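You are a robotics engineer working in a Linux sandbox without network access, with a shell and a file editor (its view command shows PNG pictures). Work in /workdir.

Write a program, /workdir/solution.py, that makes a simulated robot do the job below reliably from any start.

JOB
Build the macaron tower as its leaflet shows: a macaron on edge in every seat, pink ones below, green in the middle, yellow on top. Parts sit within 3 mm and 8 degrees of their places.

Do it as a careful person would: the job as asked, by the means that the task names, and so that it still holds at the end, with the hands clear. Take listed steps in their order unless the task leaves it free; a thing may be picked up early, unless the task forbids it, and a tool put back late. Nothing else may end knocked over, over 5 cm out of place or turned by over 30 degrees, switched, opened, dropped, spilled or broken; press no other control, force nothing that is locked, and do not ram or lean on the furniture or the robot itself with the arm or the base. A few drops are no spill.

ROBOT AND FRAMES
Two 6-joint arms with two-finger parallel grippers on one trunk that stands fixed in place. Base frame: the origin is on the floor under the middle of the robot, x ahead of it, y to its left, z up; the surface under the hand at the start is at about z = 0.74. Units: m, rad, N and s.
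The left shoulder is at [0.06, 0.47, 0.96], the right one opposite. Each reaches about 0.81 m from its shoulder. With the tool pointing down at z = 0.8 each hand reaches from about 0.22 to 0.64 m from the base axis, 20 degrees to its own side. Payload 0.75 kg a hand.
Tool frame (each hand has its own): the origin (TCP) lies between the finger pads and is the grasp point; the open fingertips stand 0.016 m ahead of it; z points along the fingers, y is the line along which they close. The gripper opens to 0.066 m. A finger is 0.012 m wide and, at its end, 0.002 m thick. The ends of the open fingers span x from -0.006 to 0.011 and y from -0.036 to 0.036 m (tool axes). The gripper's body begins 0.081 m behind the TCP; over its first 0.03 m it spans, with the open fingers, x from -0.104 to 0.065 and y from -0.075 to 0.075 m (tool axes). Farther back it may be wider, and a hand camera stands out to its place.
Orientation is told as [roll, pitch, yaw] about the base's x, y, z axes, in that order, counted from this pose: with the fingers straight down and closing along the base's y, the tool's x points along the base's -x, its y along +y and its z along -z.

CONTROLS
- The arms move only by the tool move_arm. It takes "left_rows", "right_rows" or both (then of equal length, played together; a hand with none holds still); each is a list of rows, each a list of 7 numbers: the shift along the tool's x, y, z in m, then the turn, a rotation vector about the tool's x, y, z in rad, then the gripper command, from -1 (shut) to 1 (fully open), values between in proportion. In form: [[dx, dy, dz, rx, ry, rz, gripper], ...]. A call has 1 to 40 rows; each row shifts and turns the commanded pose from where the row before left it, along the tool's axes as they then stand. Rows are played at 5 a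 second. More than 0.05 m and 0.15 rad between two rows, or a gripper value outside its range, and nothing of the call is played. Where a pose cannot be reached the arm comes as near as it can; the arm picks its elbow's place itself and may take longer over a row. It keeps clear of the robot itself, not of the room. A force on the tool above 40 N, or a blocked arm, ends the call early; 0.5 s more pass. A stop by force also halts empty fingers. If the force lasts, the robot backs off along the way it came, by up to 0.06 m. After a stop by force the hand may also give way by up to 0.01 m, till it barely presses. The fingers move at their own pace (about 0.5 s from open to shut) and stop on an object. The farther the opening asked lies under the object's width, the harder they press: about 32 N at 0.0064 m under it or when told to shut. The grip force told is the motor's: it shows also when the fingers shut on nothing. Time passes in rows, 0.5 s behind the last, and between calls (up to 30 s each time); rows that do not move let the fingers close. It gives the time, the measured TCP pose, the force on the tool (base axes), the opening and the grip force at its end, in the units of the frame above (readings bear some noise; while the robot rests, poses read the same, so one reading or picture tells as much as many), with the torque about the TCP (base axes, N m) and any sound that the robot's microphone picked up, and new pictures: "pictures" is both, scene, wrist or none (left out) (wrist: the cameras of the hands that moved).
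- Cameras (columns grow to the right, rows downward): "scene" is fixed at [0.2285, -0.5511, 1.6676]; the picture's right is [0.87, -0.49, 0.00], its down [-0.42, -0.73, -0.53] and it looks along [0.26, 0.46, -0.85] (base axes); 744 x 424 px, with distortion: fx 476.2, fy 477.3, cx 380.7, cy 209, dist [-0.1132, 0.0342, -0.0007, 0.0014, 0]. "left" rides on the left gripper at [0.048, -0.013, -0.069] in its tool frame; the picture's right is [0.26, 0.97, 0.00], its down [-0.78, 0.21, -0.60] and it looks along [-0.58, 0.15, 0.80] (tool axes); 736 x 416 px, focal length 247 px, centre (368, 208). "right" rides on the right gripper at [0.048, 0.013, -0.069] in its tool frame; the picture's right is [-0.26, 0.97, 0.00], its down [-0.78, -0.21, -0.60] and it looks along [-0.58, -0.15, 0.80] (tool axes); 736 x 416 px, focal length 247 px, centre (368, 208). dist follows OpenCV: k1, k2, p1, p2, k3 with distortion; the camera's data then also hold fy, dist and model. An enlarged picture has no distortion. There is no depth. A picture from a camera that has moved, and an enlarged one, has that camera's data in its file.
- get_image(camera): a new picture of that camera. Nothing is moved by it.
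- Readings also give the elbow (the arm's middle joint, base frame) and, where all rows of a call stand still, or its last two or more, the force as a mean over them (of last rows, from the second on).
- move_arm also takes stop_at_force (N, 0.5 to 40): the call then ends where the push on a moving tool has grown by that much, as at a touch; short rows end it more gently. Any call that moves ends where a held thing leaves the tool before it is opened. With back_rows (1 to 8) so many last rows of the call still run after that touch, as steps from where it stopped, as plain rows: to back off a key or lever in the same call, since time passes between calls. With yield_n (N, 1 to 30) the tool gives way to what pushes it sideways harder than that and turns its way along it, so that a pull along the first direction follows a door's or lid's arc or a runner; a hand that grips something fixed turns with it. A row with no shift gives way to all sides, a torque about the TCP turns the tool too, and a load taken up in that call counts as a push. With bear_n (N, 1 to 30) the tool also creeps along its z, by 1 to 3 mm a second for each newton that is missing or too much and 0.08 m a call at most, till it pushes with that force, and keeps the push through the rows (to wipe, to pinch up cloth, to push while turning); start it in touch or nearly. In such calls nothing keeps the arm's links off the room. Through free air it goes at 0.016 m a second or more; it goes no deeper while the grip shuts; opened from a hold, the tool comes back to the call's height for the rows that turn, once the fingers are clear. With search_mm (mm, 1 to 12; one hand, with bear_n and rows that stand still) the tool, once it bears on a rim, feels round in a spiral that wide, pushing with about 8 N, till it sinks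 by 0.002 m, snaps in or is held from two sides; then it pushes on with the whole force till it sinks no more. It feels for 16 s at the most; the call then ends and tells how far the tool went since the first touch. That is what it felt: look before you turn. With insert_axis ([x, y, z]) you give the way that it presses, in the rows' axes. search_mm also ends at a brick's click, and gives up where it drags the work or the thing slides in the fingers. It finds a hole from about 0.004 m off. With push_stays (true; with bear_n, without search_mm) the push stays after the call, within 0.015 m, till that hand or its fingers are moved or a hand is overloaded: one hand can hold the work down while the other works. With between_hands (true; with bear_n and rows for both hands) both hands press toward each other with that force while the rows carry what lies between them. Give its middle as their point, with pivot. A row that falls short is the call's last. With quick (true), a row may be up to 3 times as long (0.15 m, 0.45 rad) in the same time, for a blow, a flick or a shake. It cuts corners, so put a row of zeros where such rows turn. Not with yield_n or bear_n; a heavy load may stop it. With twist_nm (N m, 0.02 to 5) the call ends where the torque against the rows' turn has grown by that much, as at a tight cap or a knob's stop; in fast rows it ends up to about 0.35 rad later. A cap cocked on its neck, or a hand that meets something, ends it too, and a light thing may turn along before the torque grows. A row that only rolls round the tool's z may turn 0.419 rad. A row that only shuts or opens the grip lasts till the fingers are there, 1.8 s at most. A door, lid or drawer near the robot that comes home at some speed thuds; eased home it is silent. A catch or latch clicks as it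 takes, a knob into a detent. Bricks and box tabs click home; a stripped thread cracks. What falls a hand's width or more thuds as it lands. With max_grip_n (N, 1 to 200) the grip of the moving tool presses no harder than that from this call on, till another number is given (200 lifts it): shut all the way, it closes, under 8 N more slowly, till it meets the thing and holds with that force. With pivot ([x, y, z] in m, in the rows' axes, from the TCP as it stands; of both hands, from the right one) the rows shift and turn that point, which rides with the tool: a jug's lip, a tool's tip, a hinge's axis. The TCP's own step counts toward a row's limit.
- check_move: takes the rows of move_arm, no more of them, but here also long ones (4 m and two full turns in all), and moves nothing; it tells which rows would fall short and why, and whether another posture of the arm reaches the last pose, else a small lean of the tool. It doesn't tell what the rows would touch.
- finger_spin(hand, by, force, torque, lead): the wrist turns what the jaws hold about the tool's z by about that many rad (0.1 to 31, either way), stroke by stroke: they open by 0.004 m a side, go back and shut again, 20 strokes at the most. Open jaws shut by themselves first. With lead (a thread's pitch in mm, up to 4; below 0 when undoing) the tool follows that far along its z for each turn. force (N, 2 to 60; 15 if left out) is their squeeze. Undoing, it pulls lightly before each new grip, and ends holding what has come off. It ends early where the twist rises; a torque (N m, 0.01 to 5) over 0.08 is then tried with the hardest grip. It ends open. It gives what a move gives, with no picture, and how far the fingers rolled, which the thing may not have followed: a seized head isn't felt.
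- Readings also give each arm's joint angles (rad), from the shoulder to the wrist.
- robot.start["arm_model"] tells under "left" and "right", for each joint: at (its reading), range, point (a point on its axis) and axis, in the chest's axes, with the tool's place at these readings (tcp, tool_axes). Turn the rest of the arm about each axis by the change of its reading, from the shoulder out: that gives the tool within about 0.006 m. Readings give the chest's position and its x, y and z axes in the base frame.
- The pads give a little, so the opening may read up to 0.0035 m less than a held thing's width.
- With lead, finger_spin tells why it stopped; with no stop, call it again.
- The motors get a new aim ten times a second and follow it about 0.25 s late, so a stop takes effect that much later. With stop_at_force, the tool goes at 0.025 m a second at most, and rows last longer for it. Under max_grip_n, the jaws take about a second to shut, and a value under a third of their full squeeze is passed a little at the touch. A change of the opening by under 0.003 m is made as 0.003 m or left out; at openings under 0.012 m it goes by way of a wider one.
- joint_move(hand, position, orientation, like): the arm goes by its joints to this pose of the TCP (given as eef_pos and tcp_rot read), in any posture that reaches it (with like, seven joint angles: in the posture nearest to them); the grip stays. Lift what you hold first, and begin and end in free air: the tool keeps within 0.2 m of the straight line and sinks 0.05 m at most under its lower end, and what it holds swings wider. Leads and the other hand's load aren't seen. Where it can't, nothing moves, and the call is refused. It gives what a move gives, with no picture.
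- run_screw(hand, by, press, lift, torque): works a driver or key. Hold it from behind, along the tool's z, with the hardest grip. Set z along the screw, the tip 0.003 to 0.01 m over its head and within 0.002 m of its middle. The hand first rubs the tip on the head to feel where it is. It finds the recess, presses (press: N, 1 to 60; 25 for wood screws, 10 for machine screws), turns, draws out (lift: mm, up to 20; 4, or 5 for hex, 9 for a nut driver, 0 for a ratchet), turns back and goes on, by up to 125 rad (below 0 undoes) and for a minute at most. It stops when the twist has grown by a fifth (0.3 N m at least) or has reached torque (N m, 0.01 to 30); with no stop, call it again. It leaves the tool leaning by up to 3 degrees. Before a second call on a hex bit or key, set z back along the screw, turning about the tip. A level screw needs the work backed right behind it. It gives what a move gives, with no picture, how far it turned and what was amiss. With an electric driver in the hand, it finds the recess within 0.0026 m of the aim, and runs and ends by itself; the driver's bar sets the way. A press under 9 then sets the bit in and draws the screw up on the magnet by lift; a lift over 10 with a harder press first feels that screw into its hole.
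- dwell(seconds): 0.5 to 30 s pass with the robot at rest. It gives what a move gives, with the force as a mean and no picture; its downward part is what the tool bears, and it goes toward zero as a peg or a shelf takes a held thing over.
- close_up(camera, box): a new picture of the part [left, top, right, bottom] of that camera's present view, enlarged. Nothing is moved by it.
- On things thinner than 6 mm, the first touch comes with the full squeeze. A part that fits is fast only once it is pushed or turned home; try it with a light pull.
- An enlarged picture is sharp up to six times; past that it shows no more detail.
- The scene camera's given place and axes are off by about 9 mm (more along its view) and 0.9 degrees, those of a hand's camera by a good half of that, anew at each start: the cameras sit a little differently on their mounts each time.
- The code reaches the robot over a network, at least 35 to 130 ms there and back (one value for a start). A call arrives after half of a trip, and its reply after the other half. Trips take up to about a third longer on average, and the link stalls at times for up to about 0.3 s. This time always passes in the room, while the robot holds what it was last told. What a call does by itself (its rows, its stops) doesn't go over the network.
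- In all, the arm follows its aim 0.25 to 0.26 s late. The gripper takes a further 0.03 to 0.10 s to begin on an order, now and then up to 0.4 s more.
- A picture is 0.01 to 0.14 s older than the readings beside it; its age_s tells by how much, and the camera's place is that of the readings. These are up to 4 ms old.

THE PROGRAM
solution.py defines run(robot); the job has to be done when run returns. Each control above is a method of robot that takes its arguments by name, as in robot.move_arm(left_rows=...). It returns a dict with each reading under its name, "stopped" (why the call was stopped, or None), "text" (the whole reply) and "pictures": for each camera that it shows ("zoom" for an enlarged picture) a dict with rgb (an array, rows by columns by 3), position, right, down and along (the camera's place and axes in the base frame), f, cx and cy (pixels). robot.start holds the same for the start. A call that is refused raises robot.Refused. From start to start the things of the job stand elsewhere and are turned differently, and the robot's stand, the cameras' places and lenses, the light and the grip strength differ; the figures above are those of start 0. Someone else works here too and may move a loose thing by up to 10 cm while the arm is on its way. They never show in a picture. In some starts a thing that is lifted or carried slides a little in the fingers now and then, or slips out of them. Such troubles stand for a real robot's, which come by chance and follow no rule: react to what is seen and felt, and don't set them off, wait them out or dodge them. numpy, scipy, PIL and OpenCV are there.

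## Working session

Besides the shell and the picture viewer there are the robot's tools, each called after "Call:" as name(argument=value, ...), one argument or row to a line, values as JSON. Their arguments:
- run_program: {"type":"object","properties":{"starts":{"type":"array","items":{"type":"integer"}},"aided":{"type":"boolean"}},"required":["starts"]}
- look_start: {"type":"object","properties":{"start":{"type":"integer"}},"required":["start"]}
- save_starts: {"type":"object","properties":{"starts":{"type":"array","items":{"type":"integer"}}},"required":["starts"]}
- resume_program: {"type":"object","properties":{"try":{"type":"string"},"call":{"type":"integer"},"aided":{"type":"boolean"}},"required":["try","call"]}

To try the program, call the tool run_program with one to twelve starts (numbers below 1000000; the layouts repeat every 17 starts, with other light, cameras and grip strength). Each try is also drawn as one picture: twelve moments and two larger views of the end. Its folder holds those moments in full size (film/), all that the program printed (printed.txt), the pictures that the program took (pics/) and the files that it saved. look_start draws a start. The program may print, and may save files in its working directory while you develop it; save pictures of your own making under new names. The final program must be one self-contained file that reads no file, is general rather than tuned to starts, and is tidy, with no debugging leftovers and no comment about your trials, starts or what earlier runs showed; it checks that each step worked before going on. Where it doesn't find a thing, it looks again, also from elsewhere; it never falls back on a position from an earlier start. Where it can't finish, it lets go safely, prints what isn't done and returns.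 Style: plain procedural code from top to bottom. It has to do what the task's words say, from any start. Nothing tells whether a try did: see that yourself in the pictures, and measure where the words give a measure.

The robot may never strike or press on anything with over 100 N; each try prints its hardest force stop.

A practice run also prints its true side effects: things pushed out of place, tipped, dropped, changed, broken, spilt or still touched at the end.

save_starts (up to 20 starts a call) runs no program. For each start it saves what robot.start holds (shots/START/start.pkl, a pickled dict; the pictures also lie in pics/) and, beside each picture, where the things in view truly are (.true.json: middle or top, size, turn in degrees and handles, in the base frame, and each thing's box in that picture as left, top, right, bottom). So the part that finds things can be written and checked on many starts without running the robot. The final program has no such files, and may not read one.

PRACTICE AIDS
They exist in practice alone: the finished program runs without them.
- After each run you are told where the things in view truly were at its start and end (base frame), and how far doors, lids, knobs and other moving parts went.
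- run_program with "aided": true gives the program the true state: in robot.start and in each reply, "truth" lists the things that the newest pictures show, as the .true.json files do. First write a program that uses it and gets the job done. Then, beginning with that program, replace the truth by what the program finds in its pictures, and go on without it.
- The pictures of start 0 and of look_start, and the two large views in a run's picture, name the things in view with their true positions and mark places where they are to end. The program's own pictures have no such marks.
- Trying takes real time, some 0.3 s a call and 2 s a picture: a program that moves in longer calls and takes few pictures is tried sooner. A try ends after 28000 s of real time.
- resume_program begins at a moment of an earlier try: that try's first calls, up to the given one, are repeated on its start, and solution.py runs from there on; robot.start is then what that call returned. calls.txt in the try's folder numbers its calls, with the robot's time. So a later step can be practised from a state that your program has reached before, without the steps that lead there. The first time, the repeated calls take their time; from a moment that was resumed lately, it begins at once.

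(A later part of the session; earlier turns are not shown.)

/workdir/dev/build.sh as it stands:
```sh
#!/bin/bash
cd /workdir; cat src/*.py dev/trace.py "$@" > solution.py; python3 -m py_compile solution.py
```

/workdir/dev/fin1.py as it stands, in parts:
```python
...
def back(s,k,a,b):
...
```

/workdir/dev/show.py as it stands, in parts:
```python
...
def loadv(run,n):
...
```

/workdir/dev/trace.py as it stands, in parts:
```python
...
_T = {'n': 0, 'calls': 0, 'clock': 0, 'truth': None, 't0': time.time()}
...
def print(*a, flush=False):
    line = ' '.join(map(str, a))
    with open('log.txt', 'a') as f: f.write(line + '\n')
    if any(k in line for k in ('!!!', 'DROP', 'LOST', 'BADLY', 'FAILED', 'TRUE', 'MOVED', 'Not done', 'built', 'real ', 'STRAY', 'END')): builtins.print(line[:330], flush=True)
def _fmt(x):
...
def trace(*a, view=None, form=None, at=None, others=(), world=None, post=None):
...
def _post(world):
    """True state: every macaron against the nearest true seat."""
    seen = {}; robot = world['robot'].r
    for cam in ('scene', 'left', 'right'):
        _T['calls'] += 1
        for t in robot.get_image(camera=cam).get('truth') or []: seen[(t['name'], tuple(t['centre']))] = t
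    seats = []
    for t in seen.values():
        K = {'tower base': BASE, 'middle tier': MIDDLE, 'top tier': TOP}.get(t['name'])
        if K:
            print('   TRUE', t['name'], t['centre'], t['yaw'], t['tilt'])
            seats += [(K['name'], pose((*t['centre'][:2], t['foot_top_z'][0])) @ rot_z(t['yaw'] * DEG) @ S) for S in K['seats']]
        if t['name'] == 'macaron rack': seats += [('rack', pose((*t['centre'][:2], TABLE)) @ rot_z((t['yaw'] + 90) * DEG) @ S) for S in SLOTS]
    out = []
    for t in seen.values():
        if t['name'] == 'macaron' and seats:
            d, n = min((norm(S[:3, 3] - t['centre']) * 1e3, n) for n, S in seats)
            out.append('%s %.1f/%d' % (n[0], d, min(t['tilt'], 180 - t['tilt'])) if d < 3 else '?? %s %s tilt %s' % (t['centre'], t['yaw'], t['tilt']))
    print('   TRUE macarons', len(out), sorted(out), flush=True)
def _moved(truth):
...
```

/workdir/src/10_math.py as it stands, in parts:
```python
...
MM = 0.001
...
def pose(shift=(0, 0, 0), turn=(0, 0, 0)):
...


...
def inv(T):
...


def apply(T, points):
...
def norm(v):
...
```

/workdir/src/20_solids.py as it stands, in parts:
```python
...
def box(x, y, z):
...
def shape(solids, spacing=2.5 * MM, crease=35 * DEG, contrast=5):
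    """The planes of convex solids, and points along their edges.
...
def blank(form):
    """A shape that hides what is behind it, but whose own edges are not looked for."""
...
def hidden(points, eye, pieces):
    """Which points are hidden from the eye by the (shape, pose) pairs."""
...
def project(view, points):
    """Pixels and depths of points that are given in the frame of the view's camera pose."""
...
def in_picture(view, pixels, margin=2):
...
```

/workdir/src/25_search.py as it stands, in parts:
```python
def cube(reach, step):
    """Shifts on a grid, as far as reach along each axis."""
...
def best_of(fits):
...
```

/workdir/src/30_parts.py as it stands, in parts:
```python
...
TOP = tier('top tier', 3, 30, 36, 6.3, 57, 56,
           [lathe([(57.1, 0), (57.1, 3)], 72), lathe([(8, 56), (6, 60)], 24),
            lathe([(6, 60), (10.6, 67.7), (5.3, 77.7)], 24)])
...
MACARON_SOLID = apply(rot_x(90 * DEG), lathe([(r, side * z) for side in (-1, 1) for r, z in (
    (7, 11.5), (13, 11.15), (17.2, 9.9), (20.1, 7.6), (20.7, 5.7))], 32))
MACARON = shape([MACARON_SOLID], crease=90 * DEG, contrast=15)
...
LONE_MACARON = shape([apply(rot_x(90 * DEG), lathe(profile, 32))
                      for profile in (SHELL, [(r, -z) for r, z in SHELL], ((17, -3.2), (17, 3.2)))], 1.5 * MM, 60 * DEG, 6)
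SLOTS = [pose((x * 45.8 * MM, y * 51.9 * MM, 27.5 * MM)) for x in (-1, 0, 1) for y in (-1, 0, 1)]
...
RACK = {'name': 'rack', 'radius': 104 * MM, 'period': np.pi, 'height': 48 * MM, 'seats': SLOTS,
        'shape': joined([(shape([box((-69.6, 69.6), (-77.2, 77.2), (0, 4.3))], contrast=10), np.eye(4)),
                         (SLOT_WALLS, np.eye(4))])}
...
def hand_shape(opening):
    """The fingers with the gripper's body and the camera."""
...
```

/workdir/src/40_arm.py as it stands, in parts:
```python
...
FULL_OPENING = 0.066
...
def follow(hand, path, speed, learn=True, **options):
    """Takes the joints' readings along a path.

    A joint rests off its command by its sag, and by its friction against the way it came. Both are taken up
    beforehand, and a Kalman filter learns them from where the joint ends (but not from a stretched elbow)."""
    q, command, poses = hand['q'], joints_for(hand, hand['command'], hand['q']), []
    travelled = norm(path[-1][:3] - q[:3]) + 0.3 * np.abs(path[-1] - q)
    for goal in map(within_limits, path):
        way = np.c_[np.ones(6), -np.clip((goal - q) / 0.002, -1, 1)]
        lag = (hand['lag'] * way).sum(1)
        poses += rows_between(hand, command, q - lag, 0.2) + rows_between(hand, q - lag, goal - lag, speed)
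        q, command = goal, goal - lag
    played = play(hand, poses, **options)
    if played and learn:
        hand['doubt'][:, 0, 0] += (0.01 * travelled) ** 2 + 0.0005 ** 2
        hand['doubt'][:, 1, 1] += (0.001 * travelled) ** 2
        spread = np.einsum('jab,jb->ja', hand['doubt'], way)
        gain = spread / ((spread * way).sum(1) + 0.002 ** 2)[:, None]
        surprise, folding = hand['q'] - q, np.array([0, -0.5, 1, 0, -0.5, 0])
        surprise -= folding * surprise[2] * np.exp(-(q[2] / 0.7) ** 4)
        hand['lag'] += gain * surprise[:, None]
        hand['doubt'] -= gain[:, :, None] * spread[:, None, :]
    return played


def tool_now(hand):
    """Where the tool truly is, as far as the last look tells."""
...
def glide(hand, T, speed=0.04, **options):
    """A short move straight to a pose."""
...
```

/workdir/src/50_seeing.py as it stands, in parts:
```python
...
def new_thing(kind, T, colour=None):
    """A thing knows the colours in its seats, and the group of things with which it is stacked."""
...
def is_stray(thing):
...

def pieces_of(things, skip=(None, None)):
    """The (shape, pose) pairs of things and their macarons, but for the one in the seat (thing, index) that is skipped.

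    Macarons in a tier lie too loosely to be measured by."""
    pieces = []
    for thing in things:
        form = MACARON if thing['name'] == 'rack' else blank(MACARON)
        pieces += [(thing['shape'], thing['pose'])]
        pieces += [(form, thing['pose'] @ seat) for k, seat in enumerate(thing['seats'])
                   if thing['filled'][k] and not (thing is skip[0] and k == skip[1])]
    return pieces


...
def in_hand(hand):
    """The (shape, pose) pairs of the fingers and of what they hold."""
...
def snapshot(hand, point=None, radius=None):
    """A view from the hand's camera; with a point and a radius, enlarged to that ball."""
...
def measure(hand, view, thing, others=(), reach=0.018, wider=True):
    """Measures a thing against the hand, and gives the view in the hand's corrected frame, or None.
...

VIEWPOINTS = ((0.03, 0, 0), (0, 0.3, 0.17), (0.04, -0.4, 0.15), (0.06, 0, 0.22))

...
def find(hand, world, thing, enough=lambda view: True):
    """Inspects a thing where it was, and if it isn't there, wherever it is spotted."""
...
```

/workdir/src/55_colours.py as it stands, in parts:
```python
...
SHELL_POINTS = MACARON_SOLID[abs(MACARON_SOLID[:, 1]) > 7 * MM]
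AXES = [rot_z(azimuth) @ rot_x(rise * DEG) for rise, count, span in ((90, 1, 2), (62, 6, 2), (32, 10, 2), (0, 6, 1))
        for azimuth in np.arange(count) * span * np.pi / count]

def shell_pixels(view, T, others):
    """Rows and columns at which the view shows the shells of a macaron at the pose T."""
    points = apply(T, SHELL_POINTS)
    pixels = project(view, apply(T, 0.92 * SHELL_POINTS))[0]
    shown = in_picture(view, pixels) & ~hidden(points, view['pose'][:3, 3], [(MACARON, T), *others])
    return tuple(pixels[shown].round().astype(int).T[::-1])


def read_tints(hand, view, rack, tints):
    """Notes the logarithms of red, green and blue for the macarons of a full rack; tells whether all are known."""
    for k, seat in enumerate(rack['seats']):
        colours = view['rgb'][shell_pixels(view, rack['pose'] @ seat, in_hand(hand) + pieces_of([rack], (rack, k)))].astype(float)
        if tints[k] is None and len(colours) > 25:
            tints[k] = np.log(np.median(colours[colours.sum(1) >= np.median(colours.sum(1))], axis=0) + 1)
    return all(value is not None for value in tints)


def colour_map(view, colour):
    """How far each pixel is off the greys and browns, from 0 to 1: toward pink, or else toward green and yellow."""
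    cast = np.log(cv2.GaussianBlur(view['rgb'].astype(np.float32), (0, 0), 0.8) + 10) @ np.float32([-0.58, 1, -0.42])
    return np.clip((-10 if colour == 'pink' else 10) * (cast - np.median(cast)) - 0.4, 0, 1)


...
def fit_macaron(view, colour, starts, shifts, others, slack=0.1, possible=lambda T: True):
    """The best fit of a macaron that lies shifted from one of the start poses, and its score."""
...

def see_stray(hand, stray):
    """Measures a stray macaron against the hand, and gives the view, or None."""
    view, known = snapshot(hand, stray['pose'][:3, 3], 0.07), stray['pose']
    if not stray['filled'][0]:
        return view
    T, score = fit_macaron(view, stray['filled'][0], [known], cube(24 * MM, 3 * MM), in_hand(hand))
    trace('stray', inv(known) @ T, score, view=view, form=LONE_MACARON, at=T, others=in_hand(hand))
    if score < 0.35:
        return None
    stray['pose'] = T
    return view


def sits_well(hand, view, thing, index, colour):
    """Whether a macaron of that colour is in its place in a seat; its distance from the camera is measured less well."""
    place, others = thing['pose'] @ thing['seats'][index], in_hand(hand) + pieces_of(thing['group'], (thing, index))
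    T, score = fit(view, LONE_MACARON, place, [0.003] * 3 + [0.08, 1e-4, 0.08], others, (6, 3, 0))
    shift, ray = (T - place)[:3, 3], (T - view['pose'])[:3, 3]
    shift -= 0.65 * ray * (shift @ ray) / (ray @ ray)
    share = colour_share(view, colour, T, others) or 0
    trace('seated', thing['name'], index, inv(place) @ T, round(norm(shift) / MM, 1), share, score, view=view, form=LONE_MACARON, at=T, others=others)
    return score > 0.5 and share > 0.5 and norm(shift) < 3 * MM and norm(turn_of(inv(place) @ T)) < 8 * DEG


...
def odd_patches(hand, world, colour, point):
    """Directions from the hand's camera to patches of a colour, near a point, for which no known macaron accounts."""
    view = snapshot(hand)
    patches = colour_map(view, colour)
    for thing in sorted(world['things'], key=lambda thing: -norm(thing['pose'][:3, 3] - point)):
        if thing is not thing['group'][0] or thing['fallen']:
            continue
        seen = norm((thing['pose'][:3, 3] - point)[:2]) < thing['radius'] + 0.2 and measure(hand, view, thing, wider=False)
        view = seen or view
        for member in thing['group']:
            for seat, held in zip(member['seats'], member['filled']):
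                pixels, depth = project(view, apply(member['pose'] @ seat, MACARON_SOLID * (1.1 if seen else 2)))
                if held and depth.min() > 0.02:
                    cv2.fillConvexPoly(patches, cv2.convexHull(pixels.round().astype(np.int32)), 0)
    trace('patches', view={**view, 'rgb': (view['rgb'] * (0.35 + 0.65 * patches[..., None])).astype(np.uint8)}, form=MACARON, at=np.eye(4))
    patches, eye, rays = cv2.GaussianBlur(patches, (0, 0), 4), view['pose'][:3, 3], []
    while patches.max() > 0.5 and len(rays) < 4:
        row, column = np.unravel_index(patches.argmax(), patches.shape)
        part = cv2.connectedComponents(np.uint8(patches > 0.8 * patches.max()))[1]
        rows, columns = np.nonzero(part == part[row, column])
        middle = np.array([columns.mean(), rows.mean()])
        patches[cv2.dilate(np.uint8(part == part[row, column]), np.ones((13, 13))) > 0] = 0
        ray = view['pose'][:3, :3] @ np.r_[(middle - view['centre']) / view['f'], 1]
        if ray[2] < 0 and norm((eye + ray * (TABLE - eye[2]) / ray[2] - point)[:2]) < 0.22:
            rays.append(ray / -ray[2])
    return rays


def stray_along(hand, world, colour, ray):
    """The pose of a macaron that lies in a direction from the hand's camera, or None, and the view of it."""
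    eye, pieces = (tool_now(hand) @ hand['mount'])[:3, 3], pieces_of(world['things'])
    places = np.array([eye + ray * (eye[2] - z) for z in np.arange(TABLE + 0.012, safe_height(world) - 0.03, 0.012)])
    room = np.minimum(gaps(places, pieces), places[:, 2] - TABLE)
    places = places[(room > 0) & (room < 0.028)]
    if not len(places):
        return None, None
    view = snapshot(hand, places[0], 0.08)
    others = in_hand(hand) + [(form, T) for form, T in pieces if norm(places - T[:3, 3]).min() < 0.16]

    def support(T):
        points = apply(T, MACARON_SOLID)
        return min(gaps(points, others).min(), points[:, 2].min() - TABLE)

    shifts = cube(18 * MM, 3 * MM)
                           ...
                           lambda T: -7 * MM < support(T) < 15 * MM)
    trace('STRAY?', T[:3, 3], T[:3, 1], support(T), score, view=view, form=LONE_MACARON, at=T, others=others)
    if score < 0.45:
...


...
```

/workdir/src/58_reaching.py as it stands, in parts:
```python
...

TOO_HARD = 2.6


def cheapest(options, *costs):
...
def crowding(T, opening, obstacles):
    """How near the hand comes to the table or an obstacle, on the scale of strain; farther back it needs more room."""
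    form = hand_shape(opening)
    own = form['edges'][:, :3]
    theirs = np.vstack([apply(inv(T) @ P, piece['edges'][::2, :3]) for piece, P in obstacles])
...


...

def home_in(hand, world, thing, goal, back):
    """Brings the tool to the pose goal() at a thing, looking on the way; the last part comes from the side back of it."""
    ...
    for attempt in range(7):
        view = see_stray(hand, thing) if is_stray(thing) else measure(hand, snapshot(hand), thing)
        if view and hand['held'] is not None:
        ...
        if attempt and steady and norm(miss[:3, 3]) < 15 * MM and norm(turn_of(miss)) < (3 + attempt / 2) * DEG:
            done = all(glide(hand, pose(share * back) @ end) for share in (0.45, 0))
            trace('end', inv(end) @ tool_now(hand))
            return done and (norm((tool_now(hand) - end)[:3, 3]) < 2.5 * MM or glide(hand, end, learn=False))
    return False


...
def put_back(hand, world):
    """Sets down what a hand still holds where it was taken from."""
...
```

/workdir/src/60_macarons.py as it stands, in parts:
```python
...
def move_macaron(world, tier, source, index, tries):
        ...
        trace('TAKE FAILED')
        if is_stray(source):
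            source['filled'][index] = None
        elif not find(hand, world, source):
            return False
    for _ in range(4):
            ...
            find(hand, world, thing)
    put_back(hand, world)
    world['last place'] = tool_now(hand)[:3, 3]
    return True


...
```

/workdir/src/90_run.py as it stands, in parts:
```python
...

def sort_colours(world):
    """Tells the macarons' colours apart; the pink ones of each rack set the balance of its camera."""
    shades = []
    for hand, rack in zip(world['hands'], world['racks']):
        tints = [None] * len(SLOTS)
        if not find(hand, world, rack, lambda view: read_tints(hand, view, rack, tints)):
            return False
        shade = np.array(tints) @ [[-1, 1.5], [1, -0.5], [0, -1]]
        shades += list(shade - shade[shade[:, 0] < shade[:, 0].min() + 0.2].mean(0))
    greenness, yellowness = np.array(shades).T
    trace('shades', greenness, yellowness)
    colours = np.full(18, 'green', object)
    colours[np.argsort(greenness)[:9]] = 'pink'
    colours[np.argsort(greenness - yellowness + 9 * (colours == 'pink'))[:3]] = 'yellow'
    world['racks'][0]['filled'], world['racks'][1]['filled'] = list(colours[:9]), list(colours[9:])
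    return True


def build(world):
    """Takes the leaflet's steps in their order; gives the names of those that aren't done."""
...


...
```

View /workdir/runs/023_start14/film.png

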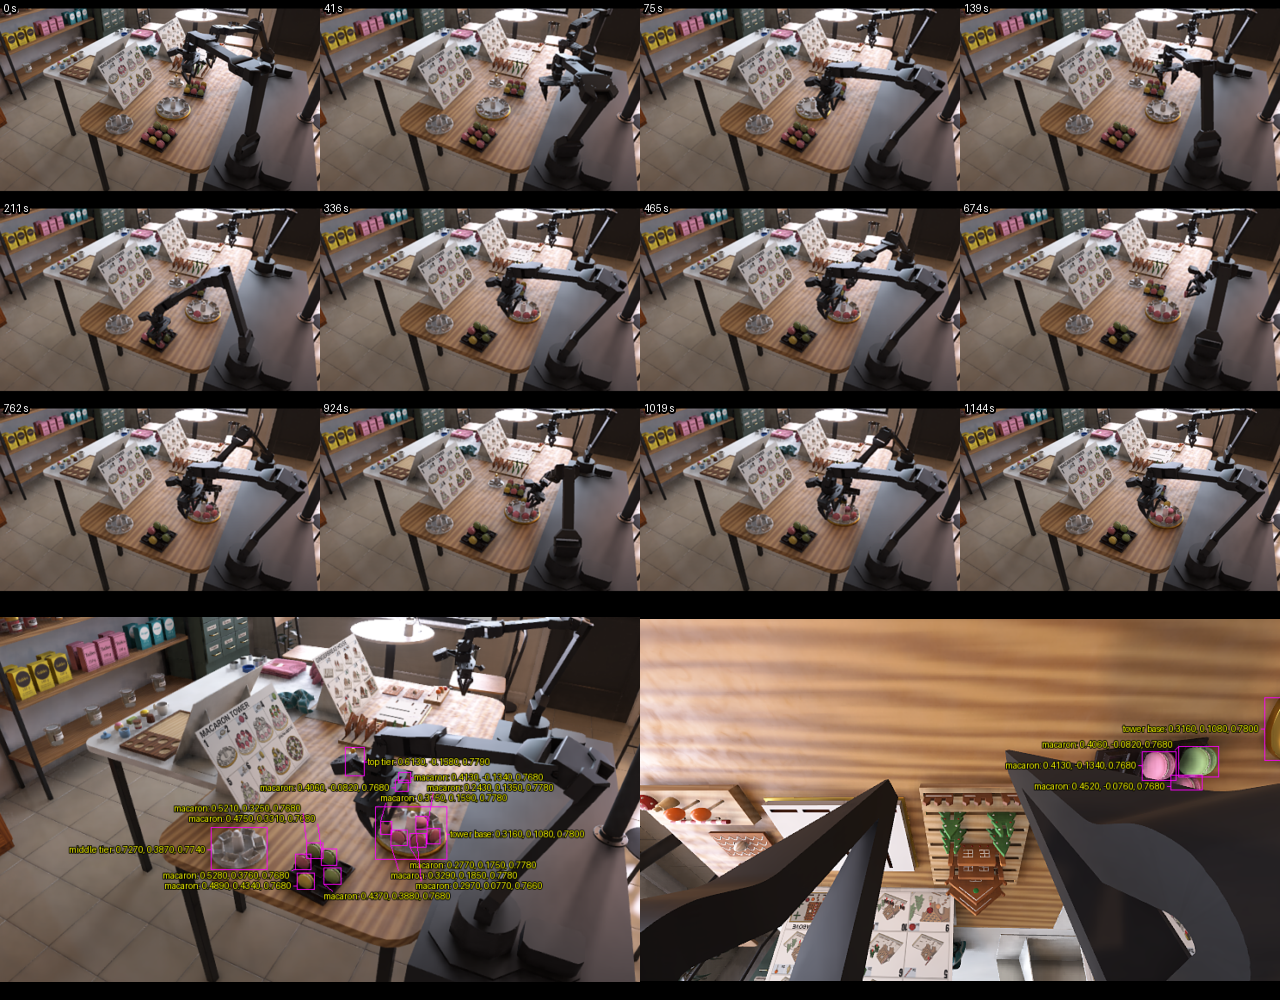

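```bash
cd /workdir && python3 - <<'EOF'
def sub(p,a,b,n=1):
    s=open(p).read(); assert a in s,(p,a); open(p,'w').write(s.replace(a,b) if n==0 else s.replace(a,b,n))
# colours
p='src/55_colours.py'
sub(p,'''def shell_pixels(view, T, others):
    """Rows and columns at which the view shows the shells of a macaron at the pose T."""
    points = apply(T, SHELL_POINTS)
    pixels = project(view, apply(T, 0.92 * SHELL_POINTS))[0]
    shown = in_picture(view, pixels) & ~hidden(points, view['pose'][:3, 3], [(MACARON, T), *others])
''','''def shell_pixels(view, T, others, points=SHELL_POINTS):
    """Rows and columns at which the view shows the shells of a macaron at the pose T."""
    pixels = project(view, apply(T, 0.92 * points))[0]
    shown = in_picture(view, pixels) & ~hidden(apply(T, points), view['pose'][:3, 3], [(MACARON, T), *others])
''')
s=open(p).read(); i=s.index('def read_tints'); j=s.index('def colour_map')
s=s[:i]+'''def cast_of(view):
    """How far each pixel is off the greys and browns: below 0 for pink, above 0 for green and yellow."""
    cast = np.log(cv2.GaussianBlur(view['rgb'].astype(np.float32), (0, 0), 0.8) + 10) @ np.float32([-0.58, 1, -0.42])
    return cast - np.median(cast)


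def read_tints(hand, view, rack, tints):
    """Notes the cast and the coolness of the macarons in a full rack; tells whether all are known.

    Glare is left out, and the coolest pixels count, since the table throws a warm light on the others."""
    for k, seat in enumerate(rack['seats']):
        others = in_hand(hand) + pieces_of([rack], (rack, k))
        pixels = shell_pixels(view, rack['pose'] @ seat, others, SHELL_POINTS[SHELL_POINTS[:, 2] > 0])
        colours = view['rgb'][pixels]
        fair = colours.max(1) < 240
        if tints[k] is None and len(colours) > 40 and fair.sum() > 7:
            tints[k] = np.median(cast_of(view)[pixels][fair]), np.percentile(np.log(colours[fair] + 10.0) @ [-1, 0.6, 0.4], 90)
    return None not in tints


'''+s[j:]
open(p,'w').write(s)
sub(p,'''    """How far each pixel is off the greys and browns, from 0 to 1: toward pink, or else toward green and yellow."""
    cast = np.log(cv2.GaussianBlur(view['rgb'].astype(np.float32), (0, 0), 0.8) + 10) @ np.float32([-0.58, 1, -0.42])
    return np.clip((-10 if colour == 'pink' else 10) * (cast - np.median(cast)) - 0.4, 0, 1)''','''    """How much each pixel has the cast of that colour, from 0 to 1."""
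    return np.clip((-10 if colour == 'pink' else 10) * cast_of(view) - 0.4, 0, 1)''')
s=open(p).read(); i=s.index('def see_stray'); j=s.index('def sits_well')
s=s[:i]+'''def see_stray(hand, world, stray):
    """Measures a stray macaron against the hand, and gives the view; one that isn't seen counts as missing again."""
    nearest = min(standing(world), key=lambda thing: norm((thing['pose'] - stray['pose'])[:2, 3]) - thing['radius'])
    before, view = nearest['pose'], snapshot(hand)
    if norm((before - stray['pose'])[:2, 3]) < nearest['radius'] + 0.06 and measure(hand, view, nearest, wider=False):
        stray['pose'] = nearest['pose'] @ inv(before) @ stray['pose']
    if not stray['filled'][0]:
        return view
    view, known = snapshot(hand, stray['pose'][:3, 3], 0.06), stray['pose']
    others = in_hand(hand) + pieces_of(nearest['group'])
    slack = 1e-4 if abs(known[2, 1]) > 0.9999 else 0.05
    T, score = best_of([fit_macaron(view, stray['filled'][0], [known], cube(reach, reach / 8), others, slack)
                        for reach in (8 * MM, 24 * MM)])
    trace('stray', inv(known) @ T, score, view=view, form=LONE_MACARON, at=T, others=others)
    if score < 0.35:
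        stray['filled'][0] = None
        return None
    stray['pose'] = T
    return view


'''+s[j:]
open(p,'w').write(s)
sub(p,'''    for thing in sorted(world['things'], key=lambda thing: -norm(thing['pose'][:3, 3] - point)):
        if thing is not thing['group'][0] or thing['fallen']:
            continue
''','''    for thing in sorted(standing(world), key=lambda thing: -norm(thing['pose'][:3, 3] - point)):
''')
sub(p,'''        points = apply(T, MACARON_SOLID)
        return min(gaps''','''        points = apply(T, np.vstack([MACARON_SOLID, 0.6 * MACARON_SOLID, np.zeros(3)]))
        return min(gaps''')
sub(p,'''    trace('STRAY?', T[:3, 3], T[:3, 1], support(T), score, view=view''','''    flat, flat_score = fit_macaron(view, colour, [pose(T[:3, 3]) @ AXES[0]], cube(8 * MM, 2 * MM), others, 1e-4,
                                   lambda T: -4 * MM < support(T) < 15 * MM)
    if abs(T[2, 1]) > 0.8 and flat_score > 0.85 * score:
        T = flat
    trace('STRAY?', T[:3, 3], T[:3, 1], support(T), score, flat_score, view=view''')
p='src/50_seeing.py'
sub(p,'''def pieces_of(things''','''def standing(world):
    """The things that stand upright on the table."""
    return [thing for thing in world['things'] if thing is thing['group'][0] and not thing['fallen']]


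def pieces_of(things''')
sub(p,"VIEWPOINTS = ((0.03, 0, 0),","VIEWPOINTS = ((0.03, 0, 0.03),")
p='src/90_run.py'
s=open(p).read(); i=s.index('def sort_colours'); j=s.index('def build')
s=s[:i]+'''def sort_colours(world):
    """Tells the macarons' colours apart; the pink ones of each rack set the balance of its camera."""
    tints = [[None] * len(SLOTS) for _ in world['racks']]
    for hand, rack, noted in zip(world['hands'], world['racks'], tints):
        if not find(hand, world, rack, lambda view: read_tints(hand, view, rack, noted)):
            return False
    cast, coolness = np.moveaxis(tints, 2, 0)
    pink = cast < np.median(cast)
    coolness = coolness - (coolness * pink).sum(1, keepdims=True) / pink.sum(1, keepdims=True).clip(1)
    yellow = ~pink & (coolness <= np.sort(coolness[~pink])[len(TOP['seats']) - 1])
    trace('shades', cast, coolness)
    for rack, colours in zip(world['racks'], np.where(pink, 'pink', np.where(yellow, 'yellow', 'green'))):
        rack['filled'] = colours.tolist()
    return True


'''+s[j:]
open(p,'w').write(s)
# reaching
p='src/58_reaching.py'
sub(p,"TOO_HARD = 2.6\n","TOO_HARD = 2.6\nSTAND = blank(shape([box((-100, 205), (-600, 600), (700, 828))], 1))\n")
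sub(p,'''    form = hand_shape(opening)
''','''    form, obstacles = hand_shape(opening), [(STAND, np.eye(4)), *obstacles]
''')
sub(p,"see_stray(hand, thing) if","see_stray(hand, world, thing) if")
sub(p,'''            done = all(glide(hand, pose(share * back) @ end) for share in (0.45, 0))
            trace('end', inv(end) @ tool_now(hand))
            return done and (norm((tool_now(hand) - end)[:3, 3]) < 2.5 * MM or glide(hand, end, learn=False))
    return False
''','''            if all(creep(hand, pose(share * back) @ end) for share in (0.45, 0)):
                trace('end', inv(end) @ tool_now(hand))
                return norm((tool_now(hand) - end)[:3, 3]) < 2.5 * MM or creep(hand, end)
            trace('BLOCKED', inv(end) @ tool_now(hand))
            glide(hand, start, learn=False)
            break
    return False
''')
sub(p,'''def home_in(''','''def creep(hand, T):
    """A short move among things; tells whether nothing held the tool back."""
    return glide(hand, T) and norm((tool_now(hand) - T)[:3, 3]) < 7 * MM


def home_in(''')
p='src/40_arm.py'
sub(p,'''        gain = spread / ((spread * way).sum(1) + 0.002 ** 2)[:, None]
''','''        variance = (spread * way).sum(1) + 0.002 ** 2
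        gain = spread / variance[:, None]
''')
sub(p,"hand['lag'] += gain * surprise[:, None]","hand['lag'] += gain * surprise.clip(-3 * variance ** 0.5, 3 * variance ** 0.5)[:, None]")
p='src/60_macarons.py'
sub(p,'''        if is_stray(source):
            source['filled'][index] = None
        elif not find(hand, world, source):
            return False''','''        if not (is_stray(source) or find(hand, world, source)):
            return False''')
sub(p,'''    put_back(hand, world)
    world['last place'] = tool_now(hand)[:3, 3]
''','''    put_back(hand, world)
    world['last place'] = tool_now(hand)[:3, 3] + 0.03 * tool_now(hand)[:3, 2]
''')
sub('dev/trace.py',"'DROP', 'LOST'","'DROP', 'BLOCKED', 'LOST'")
# quieter truth report
sub('dev/trace.py','''    print('   TRUE macarons', len(out), sorted(out), flush=True)''','''    print('   TRUE macarons', len(out), sorted(o for o in out if o[0] != 'r'), flush=True)''')
sub('dev/trace.py','''            print('   TRUE', t['name'], t['centre'], t['yaw'], t['tilt'])''','''            print('   true', t['name'], t['centre'], t['yaw'], t['tilt'])''')
sub('dev/trace.py','''    out = []
''','''    seats += [('rack', r['pose'] @ S) for r in world['racks'] for S in SLOTS]
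    out = []
''')
sub('dev/trace.py',"if d < 3 else","if d < 3 or (n == 'rack' and d < 22 and abs(t['centre'][2] - 0.768) < 0.002) else")
EOF
cat > dev/stress.py <<'EOF'
# ---- development only: lets macarons go in mid-carry to try out the recovery
_DROP = {'p': 0.45, 'dice': None, 'arm': False, 'tiers': 0.0}
_travel = travel
def travel(hand, T, height, speed=0.2):
    if _DROP['dice'] is None: _DROP['dice'] = np.random.default_rng(int(abs(hand['given'].sum() + hand['mount'].sum()) * 1e7) + _T['calls'])
    if hand['held'] is not None and hand.get('_tag') is not hand['taken']:
        hand['_tag'] = hand['taken']
        if hand['load'] is MACARON:
            _DROP['arm'] = not _DROP.get('just') and _DROP['dice'].random() < _DROP['p']
        else:
            _DROP['arm'] = not _DROP.get('tier', {}).get(id(hand['load'])) and _DROP['dice'].random() < _DROP['tiers']
            _DROP.setdefault('tier', {})[id(hand['load'])] = True
        _DROP['just'] = _DROP['arm']
    return _travel(hand, T, height, speed)
_play = play
def play(hand, poses, **options):
    if _DROP['arm'] and hand['held'] is not None and len(poses) > 8:
        _DROP['arm'] = False
        k = int(_DROP['dice'].integers(1, len(poses)))
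        _play(hand, poses[:k]); grip = hand['grip']
        hand['grip'] = float(np.clip(2 * (hand['opening'] + 0.006) / FULL_OPENING - 1, -1, 1)); _play(hand, (poses[k:] + poses[-1:] * 3)[:3])
        trace('DROP', k, len(poses), tool_now(hand)[:3, 3])
        hand['grip'] = grip; _play(hand, [hand['command']] * 3); hand['held'] = None
        return False
    return _play(hand, poses, **options)
EOF
dev/build.sh dev/stress.py; cd dev; python3 - <<'EOF'
from ck import *
# offline check of the colour sorting on saved views
for d in sorted(glob.glob('/workdir/runs/02[1-3]_*')):
    L=open(d+'/log.txt').read().split('\n'); run=d.split('/')[-1]; i=[k for k,l in enumerate(L) if 'shades' in l][0]
    tints=[[None]*9,[None]*9]
    for l in [l for l in L[:i] if 'look rack' in l]:
        D=loadv(run,l.split()[-1][1:]); rack=new_thing(RACK,D['at'],'u'); in_hand=lambda h:D['others']
        import common; common.read_tints.__globals__['in_hand']=in_hand
        read_tints(None,D['view'],rack,tints[int(D['at'][1,3]<0)])
    if any(None in t for t in tints): print(run,'incomplete',[[x is None for x in t].count(True) for t in tints]); continue
    cast, coolness = np.moveaxis(tints, 2, 0); pink = cast < np.median(cast)
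    coolness = coolness - (coolness * pink).sum(1, keepdims=True) / pink.sum(1, keepdims=True).clip(1)
    s=np.sort(coolness[~pink]); yellow = ~pink & (coolness <= s[2])
    print(run,' '.join(''.join(r) for r in np.where(pink,'p',np.where(yellow,'y','g'))),'%.2f %.2f'%(cast[~pink].min()-cast[pink].max(),s[3]-s[2]))
EOF
```

```text
021_start0 incomplete [1, 0]
021_start1 pgpgpygpp ypgpgppgy 0.51 0.20
021_start2 pgpgpygpp ypgpgppgy 0.50 0.27
021_start3 pgpgpygpp ypgpgppgy 0.45 0.21
022_start10 pgpgpygpp ypgpgppgy 0.51 0.26
022_start11 pgpgpygpp ypgpgppgy 0.43 0.20
022_start12 pgpgpygpp ypgpgppgy 0.44 0.23
022_start13 pgpgpygpp ypgpgppgy 0.46 0.31
022_start14 incomplete [1, 0]
022_start15 pgpgpygpp ypgpgppgy 0.49 0.18
022_start4 incomplete [1, 0]
022_start5 pgpgpygpp ypgpgppgy 0.51 0.29
022_start6 pgpgpygpp ypgpgppgy 0.45 0.21
022_start7 pgpgpygpp ypgpgppgy 0.40 0.18
022_start8 pgpgpygpp ypgpgppgy 0.45 0.28
022_start9 incomplete [0, 1]
023_start10 pgpgpygpp ypgpgppgy 0.51 0.25
023_start14 pgpgpygpp ypgpgppgy 0.46 0.20
023_start7 pgpgpygpp ypgpgppgy 0.41 0.24
023_start9 pgpgpygpp ypgpgppgy 0.47 0.24
```

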